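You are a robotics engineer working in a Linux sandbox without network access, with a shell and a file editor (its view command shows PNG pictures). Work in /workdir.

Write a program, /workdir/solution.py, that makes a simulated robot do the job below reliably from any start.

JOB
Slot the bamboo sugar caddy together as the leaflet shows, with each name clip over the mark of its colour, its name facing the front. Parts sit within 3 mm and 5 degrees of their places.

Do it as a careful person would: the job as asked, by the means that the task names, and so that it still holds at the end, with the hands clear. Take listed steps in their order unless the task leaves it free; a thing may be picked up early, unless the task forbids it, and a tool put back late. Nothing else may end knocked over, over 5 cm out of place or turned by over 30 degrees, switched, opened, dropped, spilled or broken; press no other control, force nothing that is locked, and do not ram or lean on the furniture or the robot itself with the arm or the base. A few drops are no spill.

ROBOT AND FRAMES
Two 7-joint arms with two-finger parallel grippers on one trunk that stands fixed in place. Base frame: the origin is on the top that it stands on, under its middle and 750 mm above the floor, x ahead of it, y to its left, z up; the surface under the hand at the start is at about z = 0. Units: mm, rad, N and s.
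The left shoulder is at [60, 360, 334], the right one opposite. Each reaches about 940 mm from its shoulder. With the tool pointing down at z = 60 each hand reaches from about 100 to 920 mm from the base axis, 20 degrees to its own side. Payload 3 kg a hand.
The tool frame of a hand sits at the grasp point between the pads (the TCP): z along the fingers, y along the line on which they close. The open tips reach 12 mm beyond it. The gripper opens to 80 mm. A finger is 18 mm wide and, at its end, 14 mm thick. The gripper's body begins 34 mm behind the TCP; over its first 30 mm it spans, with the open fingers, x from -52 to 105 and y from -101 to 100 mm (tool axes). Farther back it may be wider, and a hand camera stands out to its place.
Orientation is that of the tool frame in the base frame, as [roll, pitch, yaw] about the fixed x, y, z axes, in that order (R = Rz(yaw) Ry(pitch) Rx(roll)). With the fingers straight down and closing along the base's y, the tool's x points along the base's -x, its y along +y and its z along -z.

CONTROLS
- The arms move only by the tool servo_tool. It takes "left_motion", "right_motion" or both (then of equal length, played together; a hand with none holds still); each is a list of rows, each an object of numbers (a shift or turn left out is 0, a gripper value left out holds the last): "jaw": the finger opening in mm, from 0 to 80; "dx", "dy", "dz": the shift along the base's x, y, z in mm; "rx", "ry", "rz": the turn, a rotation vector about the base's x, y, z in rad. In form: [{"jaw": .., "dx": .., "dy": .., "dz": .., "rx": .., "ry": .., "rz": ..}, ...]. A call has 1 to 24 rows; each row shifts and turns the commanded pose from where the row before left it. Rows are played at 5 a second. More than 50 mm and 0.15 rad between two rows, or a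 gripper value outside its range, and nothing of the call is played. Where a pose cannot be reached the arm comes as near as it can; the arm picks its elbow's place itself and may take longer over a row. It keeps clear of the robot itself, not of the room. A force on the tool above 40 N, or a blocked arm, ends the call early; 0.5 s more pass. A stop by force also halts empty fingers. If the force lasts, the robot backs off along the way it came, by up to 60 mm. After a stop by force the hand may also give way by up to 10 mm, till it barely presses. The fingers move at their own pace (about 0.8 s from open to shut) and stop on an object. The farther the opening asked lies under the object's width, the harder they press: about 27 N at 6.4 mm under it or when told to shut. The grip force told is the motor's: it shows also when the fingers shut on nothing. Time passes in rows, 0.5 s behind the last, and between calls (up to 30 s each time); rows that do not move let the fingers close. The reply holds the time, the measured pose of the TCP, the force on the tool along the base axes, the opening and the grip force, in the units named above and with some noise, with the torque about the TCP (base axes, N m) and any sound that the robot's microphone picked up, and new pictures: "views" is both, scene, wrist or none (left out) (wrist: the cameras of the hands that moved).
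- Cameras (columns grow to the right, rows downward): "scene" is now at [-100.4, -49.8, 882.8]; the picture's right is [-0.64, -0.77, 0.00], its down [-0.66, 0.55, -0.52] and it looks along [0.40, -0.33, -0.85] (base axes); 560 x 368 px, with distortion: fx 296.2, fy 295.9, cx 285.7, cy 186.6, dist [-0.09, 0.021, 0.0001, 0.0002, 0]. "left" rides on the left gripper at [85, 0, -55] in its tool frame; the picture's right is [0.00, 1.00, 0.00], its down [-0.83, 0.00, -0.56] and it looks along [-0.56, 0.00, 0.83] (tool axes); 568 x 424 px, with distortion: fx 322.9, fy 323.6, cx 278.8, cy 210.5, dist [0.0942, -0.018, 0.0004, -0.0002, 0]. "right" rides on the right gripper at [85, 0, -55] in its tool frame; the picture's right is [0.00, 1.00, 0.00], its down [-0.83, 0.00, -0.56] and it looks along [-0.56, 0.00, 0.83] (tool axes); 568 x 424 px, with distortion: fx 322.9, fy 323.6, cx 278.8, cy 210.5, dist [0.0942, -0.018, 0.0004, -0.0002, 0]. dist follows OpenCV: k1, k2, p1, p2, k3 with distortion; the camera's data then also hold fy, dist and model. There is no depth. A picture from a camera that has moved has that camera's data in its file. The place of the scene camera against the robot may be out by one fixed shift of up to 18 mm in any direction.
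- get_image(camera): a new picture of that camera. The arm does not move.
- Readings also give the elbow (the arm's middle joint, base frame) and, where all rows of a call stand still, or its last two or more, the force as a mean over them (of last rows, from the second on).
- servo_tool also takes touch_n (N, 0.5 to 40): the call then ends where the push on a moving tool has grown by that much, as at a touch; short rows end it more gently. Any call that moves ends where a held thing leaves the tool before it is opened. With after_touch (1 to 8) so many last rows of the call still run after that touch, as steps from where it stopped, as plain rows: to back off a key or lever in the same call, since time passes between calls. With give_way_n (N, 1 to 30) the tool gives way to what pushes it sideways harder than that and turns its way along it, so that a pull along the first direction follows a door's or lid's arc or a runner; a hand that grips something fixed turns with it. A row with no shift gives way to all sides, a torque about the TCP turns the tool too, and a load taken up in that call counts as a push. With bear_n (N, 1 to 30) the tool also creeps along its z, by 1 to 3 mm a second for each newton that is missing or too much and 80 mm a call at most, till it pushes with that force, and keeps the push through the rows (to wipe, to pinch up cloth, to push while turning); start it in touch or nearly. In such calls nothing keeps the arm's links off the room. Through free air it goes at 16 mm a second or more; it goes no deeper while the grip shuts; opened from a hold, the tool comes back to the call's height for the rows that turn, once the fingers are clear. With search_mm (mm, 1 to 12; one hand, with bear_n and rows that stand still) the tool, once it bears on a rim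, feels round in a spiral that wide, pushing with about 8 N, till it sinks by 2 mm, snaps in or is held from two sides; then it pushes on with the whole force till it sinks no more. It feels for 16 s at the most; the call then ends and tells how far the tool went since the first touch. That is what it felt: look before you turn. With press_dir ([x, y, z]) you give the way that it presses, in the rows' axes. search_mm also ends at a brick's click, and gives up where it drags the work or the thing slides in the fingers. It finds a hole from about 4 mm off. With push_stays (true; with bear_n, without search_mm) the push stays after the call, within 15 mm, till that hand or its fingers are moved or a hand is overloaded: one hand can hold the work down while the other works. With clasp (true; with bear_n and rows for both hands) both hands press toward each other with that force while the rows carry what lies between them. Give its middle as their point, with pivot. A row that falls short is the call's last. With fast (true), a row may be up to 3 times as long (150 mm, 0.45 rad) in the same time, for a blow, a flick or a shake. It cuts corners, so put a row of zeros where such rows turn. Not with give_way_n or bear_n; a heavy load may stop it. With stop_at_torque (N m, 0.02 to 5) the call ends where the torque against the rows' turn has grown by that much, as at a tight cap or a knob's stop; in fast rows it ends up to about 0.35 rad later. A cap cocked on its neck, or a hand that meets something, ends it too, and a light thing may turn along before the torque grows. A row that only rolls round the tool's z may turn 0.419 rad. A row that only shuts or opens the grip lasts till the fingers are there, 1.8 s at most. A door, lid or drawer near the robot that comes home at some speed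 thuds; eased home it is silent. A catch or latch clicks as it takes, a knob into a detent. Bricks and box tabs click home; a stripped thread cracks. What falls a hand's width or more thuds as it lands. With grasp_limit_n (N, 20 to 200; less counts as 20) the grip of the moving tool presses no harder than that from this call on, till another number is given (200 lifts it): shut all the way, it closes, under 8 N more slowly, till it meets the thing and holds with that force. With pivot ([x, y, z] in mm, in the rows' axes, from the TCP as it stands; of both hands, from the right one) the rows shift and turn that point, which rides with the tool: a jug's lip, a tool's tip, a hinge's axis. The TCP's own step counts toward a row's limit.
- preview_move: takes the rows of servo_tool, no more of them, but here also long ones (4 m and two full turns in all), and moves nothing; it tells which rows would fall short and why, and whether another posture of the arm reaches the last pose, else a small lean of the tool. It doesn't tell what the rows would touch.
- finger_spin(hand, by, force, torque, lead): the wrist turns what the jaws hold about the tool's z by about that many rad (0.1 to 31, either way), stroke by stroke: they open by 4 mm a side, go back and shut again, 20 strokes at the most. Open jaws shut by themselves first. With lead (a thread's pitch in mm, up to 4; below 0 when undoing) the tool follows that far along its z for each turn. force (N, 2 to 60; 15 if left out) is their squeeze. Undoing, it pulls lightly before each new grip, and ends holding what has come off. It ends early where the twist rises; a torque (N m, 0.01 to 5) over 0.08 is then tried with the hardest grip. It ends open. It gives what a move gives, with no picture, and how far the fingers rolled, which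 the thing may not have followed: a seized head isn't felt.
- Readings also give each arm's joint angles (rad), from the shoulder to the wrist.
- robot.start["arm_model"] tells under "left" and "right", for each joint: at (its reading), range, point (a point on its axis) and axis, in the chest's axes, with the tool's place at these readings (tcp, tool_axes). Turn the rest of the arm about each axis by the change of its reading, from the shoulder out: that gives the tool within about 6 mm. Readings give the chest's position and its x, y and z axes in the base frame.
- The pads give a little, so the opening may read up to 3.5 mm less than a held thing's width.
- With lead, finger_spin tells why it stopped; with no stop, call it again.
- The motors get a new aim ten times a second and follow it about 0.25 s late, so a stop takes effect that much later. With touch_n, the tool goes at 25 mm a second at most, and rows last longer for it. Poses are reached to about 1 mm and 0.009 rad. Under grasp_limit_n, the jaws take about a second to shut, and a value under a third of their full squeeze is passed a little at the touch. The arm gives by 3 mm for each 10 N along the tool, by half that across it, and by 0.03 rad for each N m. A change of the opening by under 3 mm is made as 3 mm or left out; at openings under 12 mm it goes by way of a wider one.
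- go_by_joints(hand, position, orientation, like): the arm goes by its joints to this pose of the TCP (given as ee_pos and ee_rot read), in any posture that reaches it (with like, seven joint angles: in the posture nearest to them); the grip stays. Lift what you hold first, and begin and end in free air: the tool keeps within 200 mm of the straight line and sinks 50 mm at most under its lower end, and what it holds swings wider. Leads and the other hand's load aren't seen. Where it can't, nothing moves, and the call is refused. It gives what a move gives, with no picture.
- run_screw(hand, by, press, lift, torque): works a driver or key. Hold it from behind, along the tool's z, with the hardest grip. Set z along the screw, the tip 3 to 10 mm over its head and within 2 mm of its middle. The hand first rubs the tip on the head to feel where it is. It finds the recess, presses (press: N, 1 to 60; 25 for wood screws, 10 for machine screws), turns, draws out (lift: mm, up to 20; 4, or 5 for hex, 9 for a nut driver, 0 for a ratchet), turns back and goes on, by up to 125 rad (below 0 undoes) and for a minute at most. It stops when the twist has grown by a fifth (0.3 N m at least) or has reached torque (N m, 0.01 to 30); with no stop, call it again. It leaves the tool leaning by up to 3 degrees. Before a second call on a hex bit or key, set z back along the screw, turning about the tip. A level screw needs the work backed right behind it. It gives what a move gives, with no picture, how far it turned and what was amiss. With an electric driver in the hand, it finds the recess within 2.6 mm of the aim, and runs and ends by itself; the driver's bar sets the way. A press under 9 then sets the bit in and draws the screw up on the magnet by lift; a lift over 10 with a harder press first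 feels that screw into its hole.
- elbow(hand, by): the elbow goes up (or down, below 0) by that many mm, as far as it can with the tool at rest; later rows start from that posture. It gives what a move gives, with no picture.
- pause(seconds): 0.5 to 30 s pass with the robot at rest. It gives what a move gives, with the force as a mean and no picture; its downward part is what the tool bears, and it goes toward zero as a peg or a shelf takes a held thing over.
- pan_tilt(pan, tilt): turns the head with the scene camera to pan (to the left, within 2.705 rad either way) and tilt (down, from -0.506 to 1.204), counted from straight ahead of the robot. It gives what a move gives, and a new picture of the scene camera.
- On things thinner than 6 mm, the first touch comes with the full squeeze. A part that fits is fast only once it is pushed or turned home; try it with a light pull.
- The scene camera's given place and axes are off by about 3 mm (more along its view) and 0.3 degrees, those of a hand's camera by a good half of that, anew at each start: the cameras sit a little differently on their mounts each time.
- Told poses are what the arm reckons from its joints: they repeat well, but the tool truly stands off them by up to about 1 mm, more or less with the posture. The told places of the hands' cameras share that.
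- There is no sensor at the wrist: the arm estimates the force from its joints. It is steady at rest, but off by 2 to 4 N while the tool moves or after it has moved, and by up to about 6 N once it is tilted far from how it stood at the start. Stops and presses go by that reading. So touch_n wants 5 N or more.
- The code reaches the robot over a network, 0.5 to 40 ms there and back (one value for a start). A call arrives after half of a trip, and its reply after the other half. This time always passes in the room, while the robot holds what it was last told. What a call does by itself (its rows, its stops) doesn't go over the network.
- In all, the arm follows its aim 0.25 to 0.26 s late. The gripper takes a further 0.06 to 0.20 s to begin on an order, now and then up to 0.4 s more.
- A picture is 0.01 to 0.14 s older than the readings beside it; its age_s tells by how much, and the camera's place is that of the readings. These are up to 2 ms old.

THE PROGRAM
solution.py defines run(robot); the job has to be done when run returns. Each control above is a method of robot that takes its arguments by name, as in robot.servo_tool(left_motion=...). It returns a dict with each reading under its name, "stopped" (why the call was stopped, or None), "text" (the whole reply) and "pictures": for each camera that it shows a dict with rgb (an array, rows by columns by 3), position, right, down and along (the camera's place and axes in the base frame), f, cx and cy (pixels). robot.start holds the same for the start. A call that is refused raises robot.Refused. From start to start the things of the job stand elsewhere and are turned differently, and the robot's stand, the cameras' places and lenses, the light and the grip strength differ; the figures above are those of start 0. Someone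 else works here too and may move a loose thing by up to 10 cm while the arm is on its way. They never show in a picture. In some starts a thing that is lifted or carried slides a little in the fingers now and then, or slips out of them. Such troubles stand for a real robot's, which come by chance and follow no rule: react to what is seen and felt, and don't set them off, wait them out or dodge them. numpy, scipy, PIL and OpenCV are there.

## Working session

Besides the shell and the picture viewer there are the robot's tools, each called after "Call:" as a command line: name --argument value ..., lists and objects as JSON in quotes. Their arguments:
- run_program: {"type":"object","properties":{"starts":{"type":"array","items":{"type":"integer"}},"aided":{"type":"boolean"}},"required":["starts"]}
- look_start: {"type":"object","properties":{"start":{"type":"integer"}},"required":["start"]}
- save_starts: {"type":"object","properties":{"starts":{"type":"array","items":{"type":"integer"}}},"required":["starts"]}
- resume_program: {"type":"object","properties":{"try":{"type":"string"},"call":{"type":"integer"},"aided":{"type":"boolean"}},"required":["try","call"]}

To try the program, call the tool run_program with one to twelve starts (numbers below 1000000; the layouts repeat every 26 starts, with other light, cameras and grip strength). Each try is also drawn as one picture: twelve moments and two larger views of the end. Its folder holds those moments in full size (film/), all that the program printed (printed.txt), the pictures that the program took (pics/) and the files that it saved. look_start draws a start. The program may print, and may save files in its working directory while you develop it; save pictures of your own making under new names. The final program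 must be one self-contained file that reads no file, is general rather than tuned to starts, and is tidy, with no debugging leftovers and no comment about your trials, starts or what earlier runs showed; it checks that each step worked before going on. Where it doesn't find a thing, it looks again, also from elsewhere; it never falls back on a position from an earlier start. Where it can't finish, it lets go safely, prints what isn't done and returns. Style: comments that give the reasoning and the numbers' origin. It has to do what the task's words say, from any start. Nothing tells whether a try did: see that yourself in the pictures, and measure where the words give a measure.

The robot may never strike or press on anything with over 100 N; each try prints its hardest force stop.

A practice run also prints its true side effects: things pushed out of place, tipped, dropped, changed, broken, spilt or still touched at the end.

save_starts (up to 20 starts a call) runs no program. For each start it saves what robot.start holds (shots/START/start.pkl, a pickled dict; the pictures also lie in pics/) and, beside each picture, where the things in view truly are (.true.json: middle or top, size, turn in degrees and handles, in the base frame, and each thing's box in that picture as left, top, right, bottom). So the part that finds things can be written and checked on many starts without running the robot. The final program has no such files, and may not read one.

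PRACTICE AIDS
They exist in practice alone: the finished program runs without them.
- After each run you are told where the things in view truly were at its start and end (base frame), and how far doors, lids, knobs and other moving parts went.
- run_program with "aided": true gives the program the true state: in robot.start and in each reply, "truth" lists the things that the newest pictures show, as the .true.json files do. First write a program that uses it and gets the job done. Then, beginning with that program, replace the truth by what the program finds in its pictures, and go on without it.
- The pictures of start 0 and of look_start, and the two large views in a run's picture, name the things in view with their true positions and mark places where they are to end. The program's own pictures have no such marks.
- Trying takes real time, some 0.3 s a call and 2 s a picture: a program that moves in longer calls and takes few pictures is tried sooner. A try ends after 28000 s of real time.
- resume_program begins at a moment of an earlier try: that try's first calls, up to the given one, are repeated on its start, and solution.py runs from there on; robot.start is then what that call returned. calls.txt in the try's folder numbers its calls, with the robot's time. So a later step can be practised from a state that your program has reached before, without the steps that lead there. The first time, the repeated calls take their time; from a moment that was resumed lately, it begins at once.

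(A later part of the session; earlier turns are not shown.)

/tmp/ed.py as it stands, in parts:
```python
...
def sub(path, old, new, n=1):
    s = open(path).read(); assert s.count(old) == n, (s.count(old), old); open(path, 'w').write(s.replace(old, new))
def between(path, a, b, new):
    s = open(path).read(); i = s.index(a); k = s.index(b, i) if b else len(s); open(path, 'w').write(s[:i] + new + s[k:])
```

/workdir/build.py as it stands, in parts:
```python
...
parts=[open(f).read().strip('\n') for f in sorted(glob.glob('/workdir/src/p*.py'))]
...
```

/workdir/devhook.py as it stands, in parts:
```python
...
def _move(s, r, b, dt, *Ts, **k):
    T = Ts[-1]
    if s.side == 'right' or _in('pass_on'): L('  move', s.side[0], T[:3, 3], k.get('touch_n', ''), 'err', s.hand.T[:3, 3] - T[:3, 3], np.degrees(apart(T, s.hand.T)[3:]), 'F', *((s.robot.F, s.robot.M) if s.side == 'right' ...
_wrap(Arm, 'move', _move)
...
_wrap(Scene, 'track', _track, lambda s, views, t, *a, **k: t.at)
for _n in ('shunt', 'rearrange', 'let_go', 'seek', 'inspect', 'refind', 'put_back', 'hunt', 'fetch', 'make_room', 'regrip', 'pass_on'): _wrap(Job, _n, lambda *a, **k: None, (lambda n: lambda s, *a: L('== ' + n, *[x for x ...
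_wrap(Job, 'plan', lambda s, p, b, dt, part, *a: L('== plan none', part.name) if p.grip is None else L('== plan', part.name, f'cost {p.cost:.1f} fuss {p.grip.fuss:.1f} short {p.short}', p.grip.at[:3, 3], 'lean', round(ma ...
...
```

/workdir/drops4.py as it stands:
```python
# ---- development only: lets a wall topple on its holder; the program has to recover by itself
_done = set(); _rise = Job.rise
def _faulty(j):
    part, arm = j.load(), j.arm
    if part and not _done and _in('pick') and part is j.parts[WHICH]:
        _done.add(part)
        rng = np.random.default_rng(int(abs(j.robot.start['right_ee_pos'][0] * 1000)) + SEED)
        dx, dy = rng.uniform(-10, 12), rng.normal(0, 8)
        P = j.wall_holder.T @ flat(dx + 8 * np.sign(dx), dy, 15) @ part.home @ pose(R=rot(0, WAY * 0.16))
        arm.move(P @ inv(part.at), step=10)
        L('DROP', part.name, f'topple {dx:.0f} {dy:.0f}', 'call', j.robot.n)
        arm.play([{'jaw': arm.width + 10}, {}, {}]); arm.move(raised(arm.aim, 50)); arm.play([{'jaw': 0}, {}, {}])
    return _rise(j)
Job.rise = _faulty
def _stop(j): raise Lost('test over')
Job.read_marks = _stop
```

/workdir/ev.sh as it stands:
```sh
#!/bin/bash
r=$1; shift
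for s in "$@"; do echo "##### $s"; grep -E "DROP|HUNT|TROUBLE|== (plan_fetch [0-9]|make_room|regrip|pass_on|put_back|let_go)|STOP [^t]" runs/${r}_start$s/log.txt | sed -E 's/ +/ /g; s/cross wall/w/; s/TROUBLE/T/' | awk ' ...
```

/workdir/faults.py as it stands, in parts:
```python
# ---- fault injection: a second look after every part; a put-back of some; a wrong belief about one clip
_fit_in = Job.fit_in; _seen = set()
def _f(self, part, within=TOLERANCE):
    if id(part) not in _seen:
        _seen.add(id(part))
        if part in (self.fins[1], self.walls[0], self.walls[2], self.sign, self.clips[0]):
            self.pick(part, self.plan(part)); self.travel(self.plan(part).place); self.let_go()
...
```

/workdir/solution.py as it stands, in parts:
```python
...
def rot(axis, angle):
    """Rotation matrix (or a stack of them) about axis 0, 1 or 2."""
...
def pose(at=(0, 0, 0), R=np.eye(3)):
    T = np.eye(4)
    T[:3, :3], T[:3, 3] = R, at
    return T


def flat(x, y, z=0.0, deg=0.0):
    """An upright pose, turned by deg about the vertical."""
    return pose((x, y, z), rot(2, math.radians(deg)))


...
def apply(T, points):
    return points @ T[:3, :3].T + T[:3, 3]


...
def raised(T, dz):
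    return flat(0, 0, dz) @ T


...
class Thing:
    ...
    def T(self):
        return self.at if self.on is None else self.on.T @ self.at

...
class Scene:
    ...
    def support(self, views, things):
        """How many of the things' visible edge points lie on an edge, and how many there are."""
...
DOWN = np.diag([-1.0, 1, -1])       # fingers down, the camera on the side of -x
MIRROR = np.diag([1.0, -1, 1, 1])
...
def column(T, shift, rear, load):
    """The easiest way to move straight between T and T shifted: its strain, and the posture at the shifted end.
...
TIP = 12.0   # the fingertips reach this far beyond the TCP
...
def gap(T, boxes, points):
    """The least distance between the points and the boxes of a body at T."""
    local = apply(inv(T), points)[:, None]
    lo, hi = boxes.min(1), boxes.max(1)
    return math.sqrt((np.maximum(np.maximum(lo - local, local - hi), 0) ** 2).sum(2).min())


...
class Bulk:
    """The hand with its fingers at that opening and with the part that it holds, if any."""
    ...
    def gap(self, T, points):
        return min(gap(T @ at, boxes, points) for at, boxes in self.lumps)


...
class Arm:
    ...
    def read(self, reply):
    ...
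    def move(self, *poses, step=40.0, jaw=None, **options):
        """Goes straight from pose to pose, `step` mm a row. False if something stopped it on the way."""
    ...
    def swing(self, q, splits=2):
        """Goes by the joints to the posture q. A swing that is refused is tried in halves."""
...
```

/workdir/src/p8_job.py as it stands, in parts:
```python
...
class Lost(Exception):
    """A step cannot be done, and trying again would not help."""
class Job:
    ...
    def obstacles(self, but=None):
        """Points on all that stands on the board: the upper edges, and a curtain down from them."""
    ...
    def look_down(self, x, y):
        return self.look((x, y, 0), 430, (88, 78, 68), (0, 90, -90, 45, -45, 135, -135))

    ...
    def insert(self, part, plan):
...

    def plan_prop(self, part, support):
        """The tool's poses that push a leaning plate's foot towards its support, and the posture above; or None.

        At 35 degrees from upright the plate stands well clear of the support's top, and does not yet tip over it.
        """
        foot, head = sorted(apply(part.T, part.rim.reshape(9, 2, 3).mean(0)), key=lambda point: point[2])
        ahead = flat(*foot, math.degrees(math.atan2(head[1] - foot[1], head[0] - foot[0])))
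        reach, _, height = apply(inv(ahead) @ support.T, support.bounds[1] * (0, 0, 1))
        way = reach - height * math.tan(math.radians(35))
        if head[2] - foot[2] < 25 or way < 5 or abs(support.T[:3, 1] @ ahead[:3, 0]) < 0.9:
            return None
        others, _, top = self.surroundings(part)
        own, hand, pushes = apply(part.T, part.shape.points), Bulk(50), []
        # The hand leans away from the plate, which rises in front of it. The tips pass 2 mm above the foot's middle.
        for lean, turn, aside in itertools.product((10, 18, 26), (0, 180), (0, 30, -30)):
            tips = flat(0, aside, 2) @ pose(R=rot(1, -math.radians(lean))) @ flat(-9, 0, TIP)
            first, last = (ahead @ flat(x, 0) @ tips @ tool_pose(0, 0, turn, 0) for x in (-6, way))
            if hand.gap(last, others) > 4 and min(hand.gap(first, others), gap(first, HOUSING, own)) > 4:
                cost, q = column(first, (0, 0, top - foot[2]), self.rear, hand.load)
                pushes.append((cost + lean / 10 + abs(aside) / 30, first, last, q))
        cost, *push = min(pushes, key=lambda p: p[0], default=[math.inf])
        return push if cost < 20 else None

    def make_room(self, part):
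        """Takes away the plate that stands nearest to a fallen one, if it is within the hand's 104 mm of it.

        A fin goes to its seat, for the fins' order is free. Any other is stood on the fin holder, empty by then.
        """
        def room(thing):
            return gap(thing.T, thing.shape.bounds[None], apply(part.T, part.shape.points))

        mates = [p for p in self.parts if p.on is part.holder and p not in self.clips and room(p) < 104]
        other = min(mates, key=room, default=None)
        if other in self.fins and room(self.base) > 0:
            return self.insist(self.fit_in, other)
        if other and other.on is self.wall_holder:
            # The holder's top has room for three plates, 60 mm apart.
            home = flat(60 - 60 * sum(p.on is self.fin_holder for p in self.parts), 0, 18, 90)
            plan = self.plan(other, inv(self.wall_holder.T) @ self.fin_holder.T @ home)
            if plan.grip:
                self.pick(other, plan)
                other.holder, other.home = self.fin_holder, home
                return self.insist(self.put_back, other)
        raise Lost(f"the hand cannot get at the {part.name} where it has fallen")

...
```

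```bash
cd /workdir && cat > /tmp/e6.py <<'EOF'
import sys; sys.path.insert(0, '/tmp')
from ed import sub, between
P = 'src/p8_job.py'
between(P, '    def plan_prop(self', '    def make_room(self', '''    def prop_up(self, part, support):
        """Pushes the foot of a plate that leans on another towards that one; False if there is no way to.

        At 35 degrees from upright the plate stands well clear of the support's top, and does not yet tip over it.
        The left hand pushes, for behind the holder the right one is too close to its own shoulder.
        """
        foot, head = sorted(apply(part.T, part.rim.reshape(-1, 2, 3).mean(0)), key=lambda point: point[2])
        ahead = flat(*foot, math.degrees(math.atan2(head[1] - foot[1], head[0] - foot[0])))
        reach, _, height = apply(inv(ahead) @ support.T, support.bounds[1] * (0, 0, 1))
        way = reach - height * math.tan(math.radians(35))
        if head[2] - foot[2] < 25 or way < 5 or abs(support.T[:3, 1] @ ahead[:3, 0]) < 0.9:
            return False
        # The open fingers push with their sides, just above the foot. The hand leans away from the rising plate.
        tool = flat(0, 0, 2) @ pose(R=rot(1, -0.2)) @ flat(-9, 0, TIP) @ pose(R=DOWN)
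        first, last = (ahead @ flat(x, 0) @ tool for x in (-8, way))
        arm, hand, others = self.lookout, Bulk(50), self.obstacles(but=part)
        cost, q = column(MIRROR @ first @ MIRROR, (0, 0, 280), self.rear, hand.load)
        if cost > 15 or min(hand.gap(T, others[others[:, 2] > foot[2] + 5]) for T in (first, last)) < 4:
            return False
        self.look_down(520, -600)   # takes the right arm out of the way
        arm.swing(q)
        if arm.move(raised(first, 30), jaw=50):
            arm.move(first, last, step=4, touch_n=7)
        arm.move(raised(first, 30), step=10)
        arm.move(raised(first, 280), jaw=80)
        return True

''')
sub(P, '''        """Takes away the plate that stands nearest to a fallen one, if it is within the hand's 104 mm of it.

''', '''        """Props a fallen plate up or else takes away the nearest one, if that is within the hand's 104 mm of it.

''')
sub(P, '''        if other and other.on is self.wall_holder:
''', '''        if other and other.on is self.wall_holder:
            if room(other) < 6 and self.prop_up(part, other):
                return
''')
EOF
python3 /tmp/e6.py; awk 'length>120' src/p*.py; sed -i "s/'make_room', 'regrip'/'make_room', 'prop_up', 'regrip'/; s/_in('pass_on')/_in('pass_on', 'prop_up')/" devhook.py; sed -i 's/make_room|regrip/make_room|prop_up|regrip/' ev.sh
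python3 - <<'EOF'
s = open('/workdir/drops4.py').read()
s = s.replace("dx, dy = rng.uniform(-10, 12), rng.normal(0, 8)", "dx, dy = rng.uniform(*DX), rng.normal(0, 8)").replace("dx + 8 * np.sign(dx)", "dx")
s = s.replace("def _stop(j): raise Lost('test over')\nJob.read_marks = _stop", """_fit_in = Job.fit_in
def _short(j, part, *a):
    if part is j.parts[WHICH + 2 if WHICH < 5 else 7]: raise Lost('test over')
    return _fit_in(j, part, *a)
Job.fit_in = _short""")
open('/workdir/drops4.py', 'w').write(s)
EOF
python3 build.py dev; echo "SEED=1; WHICH=3; WAY=1; DX=(-12, -6)" >> solution.py; cat drops4.py >> solution.py; python3 -c "import ast;ast.parse(open('solution.py').read())"
```

```text
(no output)
```

Call:
run_program --starts '[161,169,171,178]' --aided true

```text
start 161: the program ran to its end; ended at 763 s after 366 calls; force stops 0; side effects: none; picture: runs/042_start161/film.png
truly, at the start (base frame, mm): caddy base middle [368.0, -471.0, 84.0], turned 87.0 degrees; stepped fin middle [363.0, -806.0, 71.0], turned 177.0 degrees; stepped fin middle [366.0, -741.0, 71.0], turned 177.0 degrees; stepped fin middle [369.0, -676.0, 71.0], turned 177.0 degrees; low cross wall middle [527.0, -188.0, 38.0], turned 87.0 degrees; middle cross wall middle [377.0, -181.0, 51.0], turned 87.0 degrees; high cross wall middle [297.0, -177.0, 63.0], turned 87.0 degrees; header sign middle [457.0, -185.0, 40.0], turned 87.0 degrees; name clip middle [534.0, -464.0, 39.0], turned 87.0 degrees; name clip middle [527.0, -603.0, 39.0], turned 87.0 degrees; name clip middle [537.0, -394.0, 39.0], turned 87.0 degrees; name clip middle [531.0, -534.0, 39.0], turned 87.0 degrees; long grey board middle [398.0, -472.0, 4.0], turned 87.0 degrees; wall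 holder middle [412.0, -183.0, 17.0], turned 87.0 degrees; clip rail middle [532.0, -499.0, 28.0], turned 87.0 degrees; fin holder middle [366.0, -741.0, 17.0], turned 87.0 degrees
truly, at the end (base frame, mm): caddy base middle [368.0, -471.0, 84.0], turned 87.0 degrees; stepped fin middle [366.0, -529.0, 69.0], turned 177.0 degrees; stepped fin middle [369.0, -471.0, 69.0], turned 177.0 degrees; stepped fin middle [371.0, -413.0, 69.0], turned 177.0 degrees; low cross wall middle [526.0, -188.0, 38.0], turned 87.0 degrees; middle cross wall middle [369.0, -471.0, 62.0], turned 87.0 degrees; high cross wall middle [287.0, -467.0, 74.0], turned 87.0 degrees; header sign middle [366.0, -741.0, 53.0], turned 87.0 degrees; name clip middle [534.0, -464.0, 39.0], turned 87.0 degrees; name clip middle [527.0, -603.0, 39.0], turned 87.0 degrees; name clip middle [537.0, -394.0, 39.0], turned 87.0 degrees; name clip middle [531.0, -534.0, 39.0], turned 87.0 degrees; long grey board middle [398.0, -472.0, 4.0], turned 87.0 degrees; clip rail middle [532.0, -499.0, 28.0], turned 87.0 degrees; fin holder middle [366.0, -742.0, 17.0], turned 87.0 degrees; wall holder middle [412.0, -183.0, 17.0], turned 87.0 degrees
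Trouble with the high cross wall: it has slipped from the fingers
Trouble with the high cross wall: the fingers met something
Trouble with the high cross wall: it lay where the hand had no room
Trouble with the high cross wall: it lay where the hand had no room
Trouble with the high cross wall: the arm was stopped on its way: stopped (right hand): the held thing left the tool; the commanded pose is now the measured one
Trouble with the high cross wall: it has slipped from the fingers
The job is broken off: test over
Not in place: low cross wall, header sign, name clip, name clip, name clip, name clip.
calls 366 t 763.3 cpu 283

start 169: the program ran to its end; ended at 512 s after 277 calls; force stops 0; side effects: none; picture: runs/042_start169/film.png
truly, at the start (base frame, mm): caddy base middle [298.0, -503.0, 84.0], turned 91.0 degrees; stepped fin middle [312.0, -838.0, 71.0], turned -179.0 degrees; stepped fin middle [311.0, -773.0, 71.0], turned -179.0 degrees; stepped fin middle [310.0, -708.0, 71.0], turned -179.0 degrees; low cross wall middle [439.0, -211.0, 38.0], turned 91.0 degrees; middle cross wall middle [289.0, -213.0, 51.0], turned 91.0 degrees; high cross wall middle [209.0, -214.0, 63.0], turned 91.0 degrees; header sign middle [369.0, -212.0, 40.0], turned 91.0 degrees; name clip middle [462.0, -486.0, 39.0], turned 91.0 degrees; name clip middle [464.0, -626.0, 39.0], turned 91.0 degrees; name clip middle [462.0, -416.0, 39.0], turned 91.0 degrees; name clip middle [463.0, -556.0, 39.0], turned 91.0 degrees; long grey board middle [328.0, -502.0, 4.0], turned 91.0 degrees; clip rail middle [463.0, -521.0, 28.0], turned 91.0 degrees; fin holder middle [311.0, -773.0, 17.0], turned 91.0 degrees; wall holder middle [324.0, -212.0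, 17.0], turned 91.0 degrees
truly, at the end (base frame, mm): caddy base middle [298.0, -503.0, 84.0], turned 91.0 degrees; stepped fin middle [298.0, -561.0, 69.0], turned -179.0 degrees; stepped fin middle [297.0, -503.0, 69.0], turned -179.0 degrees; stepped fin middle [296.0, -445.0, 69.0], turned -179.0 degrees; low cross wall middle [439.0, -211.0, 38.0], turned 91.0 degrees; middle cross wall middle [297.0, -503.0, 62.0], turned 91.0 degrees; high cross wall middle [215.0, -504.0, 74.0], turned -89.0 degrees; header sign middle [369.0, -212.0, 40.0], turned 91.0 degrees; name clip middle [462.0, -486.0, 39.0], turned 91.0 degrees; name clip middle [464.0, -626.0, 39.0], turned 91.0 degrees; name clip middle [462.0, -416.0, 39.0], turned 91.0 degrees; name clip middle [463.0, -556.0, 39.0], turned 91.0 degrees; long grey board middle [328.0, -502.0, 4.0], turned 91.0 degrees; clip rail middle [463.0, -521.0, 28.0], turned 91.0 degrees; fin holder middle [311.0, -773.0, 17.0], turned 91.0 degrees; wall holder middle [324.0, -213.0, 17.0], turned 91.0 degrees
Trouble with the high cross wall: it has slipped from the fingers
Trouble with the high cross wall: it lay where the hand had no room
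The job is broken off: test over
Not in place: low cross wall, header sign, name clip, name clip, name clip, name clip.
calls 277 t 512.1 cpu 165

start 171: the program ran to its end; ended at 645 s after 279 calls; force stops 0; side effects: none; picture: runs/042_start171/film.png
truly, at the start (base frame, mm): caddy base middle [310.0, -412.0, 84.0], turned 90.0 degrees; stepped fin middle [322.0, -747.0, 71.0], turned -180.0 degrees; stepped fin middle [322.0, -682.0, 71.0], turned -180.0 degrees; stepped fin middle [321.0, -617.0, 71.0], turned -180.0 degrees; low cross wall middle [453.0, -121.0, 38.0], turned 90.0 degrees; middle cross wall middle [303.0, -122.0, 51.0], turned 90.0 degrees; high cross wall middle [223.0, -123.0, 63.0], turned 90.0 degrees; header sign middle [383.0, -122.0, 40.0], turned 90.0 degrees; name clip middle [475.0, -396.0, 39.0], turned 90.0 degrees; name clip middle [476.0, -536.0, 39.0], turned 90.0 degrees; name clip middle [475.0, -326.0, 39.0], turned 90.0 degrees; name clip middle [476.0, -466.0, 39.0], turned 90.0 degrees; clip rail middle [475.0, -431.0, 28.0], turned 90.0 degrees; long grey board middle [340.0, -412.0, 4.0], turned 90.0 degrees; fin holder middle [322.0, -682.0, 17.0], turned 90.0 degrees; wall holder middle [338.0, -122.0, 17.0], turned 90.0 degrees
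truly, at the end (base frame, mm): caddy base middle [310.0, -412.0, 84.0], turned 90.0 degrees; stepped fin middle [310.0, -470.0, 69.0], turned -180.0 degrees; stepped fin middle [310.0, -412.0, 69.0], turned -180.0 degrees; stepped fin middle [310.0, -354.0, 69.0], turned -180.0 degrees; low cross wall middle [468.0, -124.0, 38.0], turned 90.0 degrees; middle cross wall middle [320.0, -124.0, 51.0], turned 90.0 degrees; high cross wall middle [277.0, -118.0, 54.0], turned 90.0 degrees; header sign middle [398.0, -124.0, 40.0], turned 90.0 degrees; name clip middle [475.0, -396.0, 39.0], turned 90.0 degrees; name clip middle [476.0, -536.0, 39.0], turned 90.0 degrees; name clip middle [475.0, -326.0, 39.0], turned 90.0 degrees; name clip middle [476.0, -466.0, 39.0], turned 90.0 degrees; wall holder middle [353.0, -124.0, 17.0], turned 90.0 degrees; clip rail middle [475.0, -431.0, 28.0], turned 90.0 degrees; fin holder middle [322.0, -680.0, 17.0], turned 90.0 degrees; long grey board middle [340.0, -412.0, 4.0], turned 90.0 degrees
Trouble with the high cross wall: it has slipped from the fingers
Trouble with the high cross wall: it lay where the hand had no room
Trouble with the high cross wall: it lay where the hand had no room
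Trouble with the high cross wall: it lay where the hand had no room
Trouble with the high cross wall: it lay where the hand had no room
Trouble with the high cross wall: it lay where the hand had no room
Trouble with the high cross wall: it lay where the hand had no room
The job is broken off: it lay where the hand had no room
Not in place: high cross wall, middle cross wall, low cross wall, header sign, name clip, name clip, name clip, name clip.
calls 279 t 644.9 cpu 270

start 178: the program ran to its end; ended at 638 s after 277 calls; force stops 0; side effects: none; picture: runs/042_start178/film.png
truly, at the start (base frame, mm): caddy base middle [328.0, -429.0, 84.0], turned 89.0 degrees; stepped fin middle [332.0, -764.0, 71.0], turned 179.0 degrees; stepped fin middle [333.0, -699.0, 71.0], turned 179.0 degrees; stepped fin middle [334.0, -634.0, 71.0], turned 179.0 degrees; low cross wall middle [478.0, -142.0, 38.0], turned 89.0 degrees; middle cross wall middle [328.0, -139.0, 51.0], turned 89.0 degrees; high cross wall middle [248.0, -137.0, 63.0], turned 89.0 degrees; header sign middle [408.0, -140.0, 40.0], turned 89.0 degrees; name clip middle [493.0, -417.0, 39.0], turned 89.0 degrees; name clip middle [490.0, -557.0, 39.0], turned 89.0 degrees; name clip middle [494.0, -347.0, 39.0], turned 89.0 degrees; name clip middle [492.0, -487.0, 39.0], turned 89.0 degrees; clip rail middle [492.0, -452.0, 28.0], turned 89.0 degrees; fin holder middle [333.0, -699.0, 17.0], turned 89.0 degrees; long grey board middle [358.0, -429.0, 4.0], turned 89.0 degrees; wall holder middle [363.0, -140.0, 17.0], turned 89.0 degrees
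truly, at the end (base frame, mm): caddy base middle [328.0, -429.0, 84.0], turned 89.0 degrees; stepped fin middle [327.0, -487.0, 69.0], turned 179.0 degrees; stepped fin middle [328.0, -429.0, 69.0], turned 179.0 degrees; stepped fin middle [329.0, -371.0, 69.0], turned 179.0 degrees; low cross wall middle [490.0, -145.0, 38.0], turned 89.0 degrees; middle cross wall middle [343.0, -141.0, 51.0], turned 89.0 degrees; high cross wall middle [300.0, -133.0, 54.0], turned 89.0 degrees; header sign middle [420.0, -143.0, 40.0], turned 89.0 degrees; name clip middle [493.0, -417.0, 39.0], turned 89.0 degrees; name clip middle [490.0, -557.0, 39.0], turned 89.0 degrees; name clip middle [494.0, -347.0, 39.0], turned 89.0 degrees; name clip middle [492.0, -487.0, 39.0], turned 89.0 degrees; wall holder middle [375.0, -142.0, 17.0], turned 89.0 degrees; clip rail middle [492.0, -452.0, 28.0], turned 89.0 degrees; fin holder middle [333.0, -699.0, 17.0], turned 89.0 degrees
Trouble with the high cross wall: it has slipped from the fingers
Trouble with the high cross wall: it lay where the hand had no room
Trouble with the high cross wall: it lay where the hand had no room
Trouble with the high cross wall: it lay where the hand had no room
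Trouble with the high cross wall: it lay where the hand had no room
Trouble with the high cross wall: it lay where the hand had no room
Trouble with the high cross wall: it lay where the hand had no room
The job is broken off: it lay where the hand had no room
Not in place: high cross wall, middle cross wall, low cross wall, header sign, name clip, name clip, name clip, name clip.
calls 277 t 638.2 cpu 275
```

```bash
cd /workdir && ls && wc -l src/*.py && diff -r src_v8a src | head -300
```

```text
__pycache__
build.py
devhook.py
drops.py
drops2.py
drops3.py
drops4.py
ends.py
ev.sh
explib.py
faults.py
final_v7.py
kin.py
lg.sh
margins.py
mk.sh
mk3.sh
mont.py
ov.py
pics
replay.py
runs
shape_p.pkl
shapefit.py
shapefit2.py
shots
solution.py
src
src_v1
src_v2
src_v3
src_v4
src_v5
src_v6
src_v7
src_v8a
src_wip1
src_wip2
src_wip3
src_wip4
src_wip5
start0
t1.py
t_agr.py
t_c.py
t_clip.py
t_d.py
t_dbg.py
t_drops.py
t_fetch.py
t_fetch2.py
t_h161.py
t_h3.py
t_hunt.py
t_hunt2.py
t_meet.py
t_own.py
t_plan.py
t_plan2.py
t_prop.py
t_reach.py
t_room.py
t_s2.py
t_s3.py
t_s4.py
t_s5.py
t_s6.py
t_search.py
t_seek.py
t_seek2.py
t_show.py
t_sign.py
t_slide.py
t_survey.py
t_track.py
t_watch.py
t_why.py
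t_why2.py
tab.py
vis.py
   23 src/p0_head.py
   61 src/p1_math.py
   91 src/p2_shape.py
  161 src/p3_view.py
   71 src/p4_kit.py
  248 src/p5_fit.py
  185 src/p6_reach.py
   81 src/p7_arm.py
  978 src/p8_job.py
 1899 total
diff -r src_v8a/p5_fit.py src/p5_fit.py
15,16c15,19
< def stray_edges(clues, middle, spread, longest, number=16):
<     """Straight edges in space that all pictures show and nothing known has: middle, direction and length."""
---
> def stray_edges(clues, middle, spread, longest, number=48):
>     """Straight edges in space that all pictures show and nothing known has: middle, direction and length.
> 
>     Many are kept, for the board, the leaflet and empty slots have stronger edges than a dark plate has.
>     """
201a205,209
>     def merit(self, views, things):
>         """How much of the pictures the things explain: their hits beyond the fifth that find an edge by chance."""
>         hits, count = self.support(views, self.riders(*things))
>         return hits - 0.2 * count
> 
207,209c215
<             hits, count = self.support(views, self.riders(*things))
<             # A fifth of the points find some edge by chance; only hits beyond that count.
<             return hits - 0.2 * count
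---
>             return self.merit(views, things)
diff -r src_v8a/p8_job.py src/p8_job.py
413,414c413,416
<             finds.append((self.scene.share(views, part), part.at, views))
<             if finds[-1][0] > FOUND + 0.1:   # so clear a match is not bettered elsewhere
---
>             share = self.scene.share(views, part)
>             if share > FOUND:   # the finds are ranked by merit, since a mostly hidden pose easily has a high share
>                 finds.append((self.scene.merit(views, [part]), part.at, views))
>             if share > FOUND + 0.1:   # so clear a match is not bettered elsewhere
416,417c418
<         share, part.at, part.views = max(finds, key=lambda find: find[0])
<         if share < FOUND:
---
>         if not finds:
419a421
>         _, part.at, part.views = max(finds, key=lambda find: find[0])
738a741,767
>     def prop_up(self, part, support):
>         """Pushes the foot of a plate that leans on another towards that one; False if there is no way to.
> 
>         At 35 degrees from upright the plate stands well clear of the support's top, and does not yet tip over it.
>         The left hand pushes, for behind the holder the right one is too close to its own shoulder.
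>         """
>         foot, head = sorted(apply(part.T, part.rim.reshape(-1, 2, 3).mean(0)), key=lambda point: point[2])
>         ahead = flat(*foot, math.degrees(math.atan2(head[1] - foot[1], head[0] - foot[0])))
>         reach, _, height = apply(inv(ahead) @ support.T, support.bounds[1] * (0, 0, 1))
>         way = reach - height * math.tan(math.radians(35))
>         if head[2] - foot[2] < 25 or way < 5 or abs(support.T[:3, 1] @ ahead[:3, 0]) < 0.9:
>             return False
>         # The open fingers push with their sides, just above the foot. The hand leans away from the rising plate.
>         tool = flat(0, 0, 2) @ pose(R=rot(1, -0.2)) @ flat(-9, 0, TIP) @ pose(R=DOWN)
>         first, last = (ahead @ flat(x, 0) @ tool for x in (-8, way))
>         arm, hand, others = self.lookout, Bulk(50), self.obstacles(but=part)
>         cost, q = column(MIRROR @ first @ MIRROR, (0, 0, 280), self.rear, hand.load)
>         if cost > 15 or min(hand.gap(T, others[others[:, 2] > foot[2] + 5]) for T in (first, last)) < 4:
>             return False
>         self.look_down(520, -600)   # takes the right arm out of the way
>         arm.swing(q)
>         if arm.move(raised(first, 30), jaw=50):
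>             arm.move(first, last, step=4, touch_n=7)
>         arm.move(raised(first, 30), step=10)
>         arm.move(raised(first, 280), jaw=80)
>         return True
> 
740c769
<         """Takes away the plate that stands nearest to a fallen one, if that is what keeps the hand from it.
---
>         """Props a fallen plate up or else takes away the nearest one, if that is within the hand's 104 mm of it.
742c771
<         A fin goes to its seat, for the fins' order is free. Any other goes to a free slot of its holder.
---
>         A fin goes to its seat, for the fins' order is free. Any other is stood on the fin holder, empty by then.
747,760c776,789
<         mates = [p for p in self.parts if p.holder is part.holder and p not in self.clips]
<         other = min((p for p in mates if p.on is p.holder), key=room, default=None)
<         if other in self.fins:
<             if room(other) < 104 and room(self.base) > 0:   # the hand reaches 104 mm to either side
<                 return self.insist(self.fit_in, other)
<         elif other:
<             for gone in [p for p in mates if p.on is not p.holder]:
<                 # The sign is too long for a wall's slot, and stands over it on the holder's top.
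<                 home = other.at = raised(gone.home, 13 if other is self.sign else 0)
<                 helps, other.at = room(other) > 15 and self.plan_fetch(part).grip, other.home
<                 if helps and (plan := self.plan(other, home)).grip:
<                     self.pick(other, plan)
<                     gone.home, other.home = other.home, home
<                     return self.insist(self.put_back, other)
---
>         mates = [p for p in self.parts if p.on is part.holder and p not in self.clips and room(p) < 104]
>         other = min(mates, key=room, default=None)
>         if other in self.fins and room(self.base) > 0:
>             return self.insist(self.fit_in, other)
>         if other and other.on is self.wall_holder:
>             if room(other) < 6 and self.prop_up(part, other):
>                 return
>             # The holder's top has room for three plates, 60 mm apart.
>             home = flat(60 - 60 * sum(p.on is self.fin_holder for p in self.parts), 0, 18, 90)
>             plan = self.plan(other, inv(self.wall_holder.T) @ self.fin_holder.T @ home)
>             if plan.grip:
>                 self.pick(other, plan)
>                 other.holder, other.home = self.fin_holder, home
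>                 return self.insist(self.put_back, other)
```

```bash
cd /workdir && cat ev.sh lg.sh && N=28 ./ev.sh 042 161 169 171 178 2>&1 | cut -c1-220 | head -130
```

```text
#!/bin/bash
r=$1; shift
for s in "$@"; do echo "##### $s"; grep -E "DROP|HUNT|TROUBLE|== (plan_fetch [0-9]|make_room|prop_up|regrip|pass_on|put_back|let_go)|STOP [^t]" runs/${r}_start$s/log.txt | sed -E 's/ +/ /g; s/cross wall/w/; s/TROUBLE/T/' | awk '{ if ($2=="plan_fetch") {pf=$0; next} ; if (pf!="") {print pf; pf=""}; print }' | cut -c1-110 | head -${N:-30}; done
#!/bin/bash
sed -n "/$2/,/${3:-ZZZ}/p" runs/$1/log.txt | cut -c1-${4:-170}
##### 161
DROP high w topple -8 -0 call 125
 T it has slipped from the fingers
 HUNT high w 0.69 [323.4 -180. 30.9] tilt 87 T [1. -1.9 0.4] tilt 90/-0.2 51s
== make_room
== prop_up
 T the fingers met something
 HUNT high w 0.73 [323.1 -179.9 29. ] tilt 89 T [0.9 0. 0.8] tilt 90/-0.3 45s
== make_room
== prop_up
== put_back
 T it lay where the hand had no room
 HUNT high w 0.79 [323.3 -179.8 28.4] tilt 91 T [-0.9 -0.6 0.7] tilt 90/0.3 28s
== make_room
== put_back
 T it lay where the hand had no room
 HUNT high w 0.73 [323.3 -179.9 29.7] tilt 89 T [-1. 0.7 0.6] tilt 90/-0.0 29s
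== plan_fetch 50.0 36 60 [-2.1 -14.8 75. ] [0.7 0.7 0. ] roll 0 1s
== regrip
== pass_on
 STOP stopped (right hand): the held thing left the tool; the commanded pose is now the measured one call 251
 T the arm was stopped on its way: stopped (right hand): the held thing left the tool; the commanded pose is n
 T it has slipped from the fingers
 HUNT high w 0.77 [428.4 -129.7 49. ] tilt 94 T [-0.2 0.1 -0.9] tilt 94/-8.4 33s
== plan_fetch 50.0 36 60 [-2.1 -14.8 75. ] [0.7 0.7 0. ] roll 0 2s
== regrip
== pass_on
== pass_on
== let_go
##### 169
DROP high w topple -12 -23 call 125
 T it has slipped from the fingers
 HUNT high w 0.86 [230.2 -235.9 28.3] tilt 90 T [0.1 -0.7 0.8] tilt 90/-0.2 51s
== make_room
== prop_up
== put_back
 T it lay where the hand had no room
 HUNT high w 0.82 [230.2 -235.6 28.7] tilt 89 T [-0.4 0.3 0.8] tilt 90/0.2 37s
== plan_fetch 50.0 37 60 [2.1 14.8 75. ] [-0.7 -0.7 0. ] roll 0 1s
== regrip
== pass_on
== pass_on
== let_go
##### 171
DROP high w topple -6 8 call 125
 T it has slipped from the fingers
 HUNT high w 0.73 [263.2 -116.2 54.9] tilt 59 T [-0.2 0.1 -1.5] tilt 56/-0.7 44s
== make_room
== prop_up
 T it lay where the hand had no room
 HUNT high w 0.74 [266.8 -117.1 53.6] tilt 57 T [-0.1 -0.8 -0.5] tilt 56/-0.8 38s
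== make_room
== prop_up
 T it lay where the hand had no room
 HUNT high w 0.75 [266.6 -117.1 54.6] tilt 55 T [-0.1 0.7 0. ] tilt 56/-0.9 29s
== make_room
== prop_up
 T it lay where the hand had no room
 HUNT high w 0.75 [267.2 -117. 53.4] tilt 57 T [0. -0.6 0.2] tilt 56/-0.7 29s
== make_room
== prop_up
 T it lay where the hand had no room
 HUNT high w 0.73 [269.6 -117.2 54.2] tilt 55 T [0.2 -0.4 0.2] tilt 56/0.9 27s
== make_room
== prop_up
 T it lay where the hand had no room
 HUNT high w 0.75 [275.6 -117.9 54. ] tilt 56 T [0.1 0.2 0.4] tilt 56/-1.0 35s
== make_room
== prop_up
 T it lay where the hand had no room
== let_go
##### 178
DROP high w topple -6 7 call 125
 T it has slipped from the fingers
 HUNT high w 0.81 [286.6 -129.7 53.7] tilt 56 T [0.3 0. 0.5] tilt 57/-0.7 47s
== make_room
== prop_up
 T it lay where the hand had no room
 HUNT high w 0.75 [290.7 -130. 53.8] tilt 58 T [1. -0.6 -0.5] tilt 57/-0.6 39s
== make_room
== prop_up
 T it lay where the hand had no room
 HUNT high w 0.77 [291.3 -130.5 54.3] tilt 56 T [0.5 0.7 0.5] tilt 56/-0.8 30s
== make_room
== prop_up
 T it lay where the hand had no room
 HUNT high w 0.77 [294.8 -131.1 54.3] tilt 56 T [-0.9 -0.3 0.1] tilt 56/0.9 28s
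== make_room
== prop_up
 T it lay where the hand had no room
 HUNT high w 0.79 [296.7 -131.2 53.2] tilt 57 T [0.8 -0.5 0.7] tilt 56/-0.8 29s
== make_room
== prop_up
 T it lay where the hand had no room
 HUNT high w 0.78 [298. -131.3 54.2] tilt 56 T [-0.7 -0.2 0. ] tilt 56/0.9 33s
== make_room
== prop_up
 T it lay where the hand had no room
== let_go
```

```bash
cd /workdir && ./lg.sh 042_start171 "== prop_up" | head -50; cat t_show.py; python3 t_show.py 042_start171:1
```

```text
== prop_up
  swing right [547.2 -600.6 337.4] [-0.23, 0.33, -0.17, 1.59, -0.16, 1.75, -0.39] dq 0.01 w 79.7
 view 48 right call 158 t 282.8
  swing left [201. -116.9 321. ] [1.14, -0.16, 0.19, 2.3, -0.2, 0.96, 1.44] dq 0.09 w 80.0
  move l [201.3 -116.3 70.9] err [-0.2 0. 0.2] [-0.2 -0.1 0.2] F [1.3, 0.9, 0.0] w 49.9
   STOP touch call 161
  move l [250.4 -116.3 40.9] 7 err [-30.9 -0.7 3. ] [-0.4 -0.2 0.2] F [0.4, 2.8, 5.4] w 50.2
  move l [201.3 -116.3 70.9] err [-1.7 1.2 -2. ] [0.5 0.3 0. ] F [1.9, 3.2, 0.6] w 49.9
  move l [201.3 -116.3 320.9] err [-2.2 0.7 -2.2] [0.5 0.3 0. ] F [-0.6, 1.0, -0.9] w 80.0
  TROUBLE it lay where the hand had no room
== hunt
  grip r 80 79.7 F [0.4 0.8 0.2]
  swing right [171.3 -116.2 319.9] [1.04, -0.88, 0.01, 2.83, 0.15, 1.27, 0.99] dq 0.01 w 79.7
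 view 49 right call 168 t 306.6
  swing right [281.5 -90.7 423.7] [0.94, -0.6, -0.05, 2.39, -0.02, 1.46, 0.13] dq 0.03 w 79.7
  swing right [263.4 -208.4 319.6] [0.84, -0.92, -0.1, 2.84, -0.2, 1.34, -0.73] dq 0.02 w 79.7
 view 50 right call 172 t 311.9
  swing right [355.2 -116. 319.7] [0.75, -0.57, -0.02, 2.69, -0.15, 0.91, -2.32] dq 0.01 w 79.7
 view 51 right call 175 t 316.0
  swing right [263.2 -24.2 320. ] [1.6, -0.64, -0.59, 2.66, -0.33, 0.91, -3.44] dq 0.0 w 79.7
 view 52 right call 178 t 319.5
   HUNT high cross wall 0.74 [266.8 -117.1 53.6] tilt 57 T [-0.1 -0.8 -0.5] tilt 56/-0.8 38s
== fetch
== plan_fetch none 1s
== make_room
== prop_up
  swing right [547.2 -600.2 338. ] [-0.23, 0.33, -0.17, 1.59, -0.16, 1.75, -0.39] dq 0.02 w 79.7
 view 53 right call 181 t 355.4
  swing left [205.2 -116.8 318.6] [1.01, -0.16, 0.31, 2.3, -0.18, 0.95, 1.41] dq 0.04 w 80.0
  move l [205.7 -116.8 68.4] err [-0.2 -0.2 0.4] [0. 0.1 0. ] F [2.2, 1.4, -0.8] w 49.9
   STOP touch call 184
  move l [248.6 -117. 38.4] 7 err [-39.3 -0.3 0.5] [-0.1 -0.1 0. ] F [-0.8, 2.7, -0.5] w 49.9
  move l [205.7 -116.8 68.4] err [-0.3 1. -0.4] [0. -0.1 0. ] F [-0.5, 0.8, -0.8] w 49.9
  move l [205.7 -116.8 318.4] err [0.1 0.4 0. ] [0. 0.1 0. ] F [-1.3, 1.0, -1.0] w 80.0
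  TROUBLE it lay where the hand had no room
== hunt
  grip r 80 79.7 F [0.8 0.7 -0.7]
  swing right [174.4 -117.3 320.1] [1.04, -0.88, -0.01, 2.83, 0.14, 1.27, 0.99] dq 0.03 w 79.7
 view 54 right call 191 t 375.7
  swing right [285.7 -90.7 423.2] [0.91, -0.59, -0.03, 2.38, -0.01, 1.45, 0.11] dq 0.03 w 79.7
  swing right [266.8 -209.9 319.9] [0.8, -0.91, -0.08, 2.84, -0.18, 1.33, -0.76] dq 0.01 w 79.7
 view 55 right call 195 t 380.8
  swing right [358.6 -117.3 319.9] [0.7, -0.56, 0.02, 2.68, -0.12, 0.9, -2.35] dq 0.01 w 79.7
 view 56 right call 198 t 384.9
  swing right [267.2 -25.2 319.7] [1.61, -0.64, -0.6, 2.66, -0.35, 0.92, -3.44] dq 0.03 w 79.7
 view 57 right call 201 t 388.4
   HUNT high cross wall 0.75 [266.6 -117.1 54.6] tilt 55 T [-0.1 0.7 0. ] tilt 56/-0.9 29s
== fetch
== plan_fetch none 1s
== make_room
from replay import *
import re
ims = []
for run, which in [a.split(':') for a in sys.argv[1:]]:
    lines = open(f'runs/{run}/log.txt').read().split('\n')
    idx = [i for i, l in enumerate(lines) if 'HUNT' in l][int(which)]
    ns = [int(m[1]) for l in lines[:idx] if (m := re.match(r' view (\d+)', l))][-4:]
    print(run, ns, lines[idx])
    for n in ns:
        rgb = state(run, n)['rgb']; ims.append(cv2.resize(np.clip(rgb * 220.0 / np.percentile(rgb, 98), 0, 255).astype(np.uint8), None, fx=.8, fy=.8, interpolation=cv2.INTER_AREA))
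show(ims, 4)
042_start171 [49, 50, 51, 52]    HUNT high cross wall 0.74 [266.8 -117.1 53.6] tilt 57 T [-0.1 -0.8 -0.5] tilt 56/-0.8 38s
```

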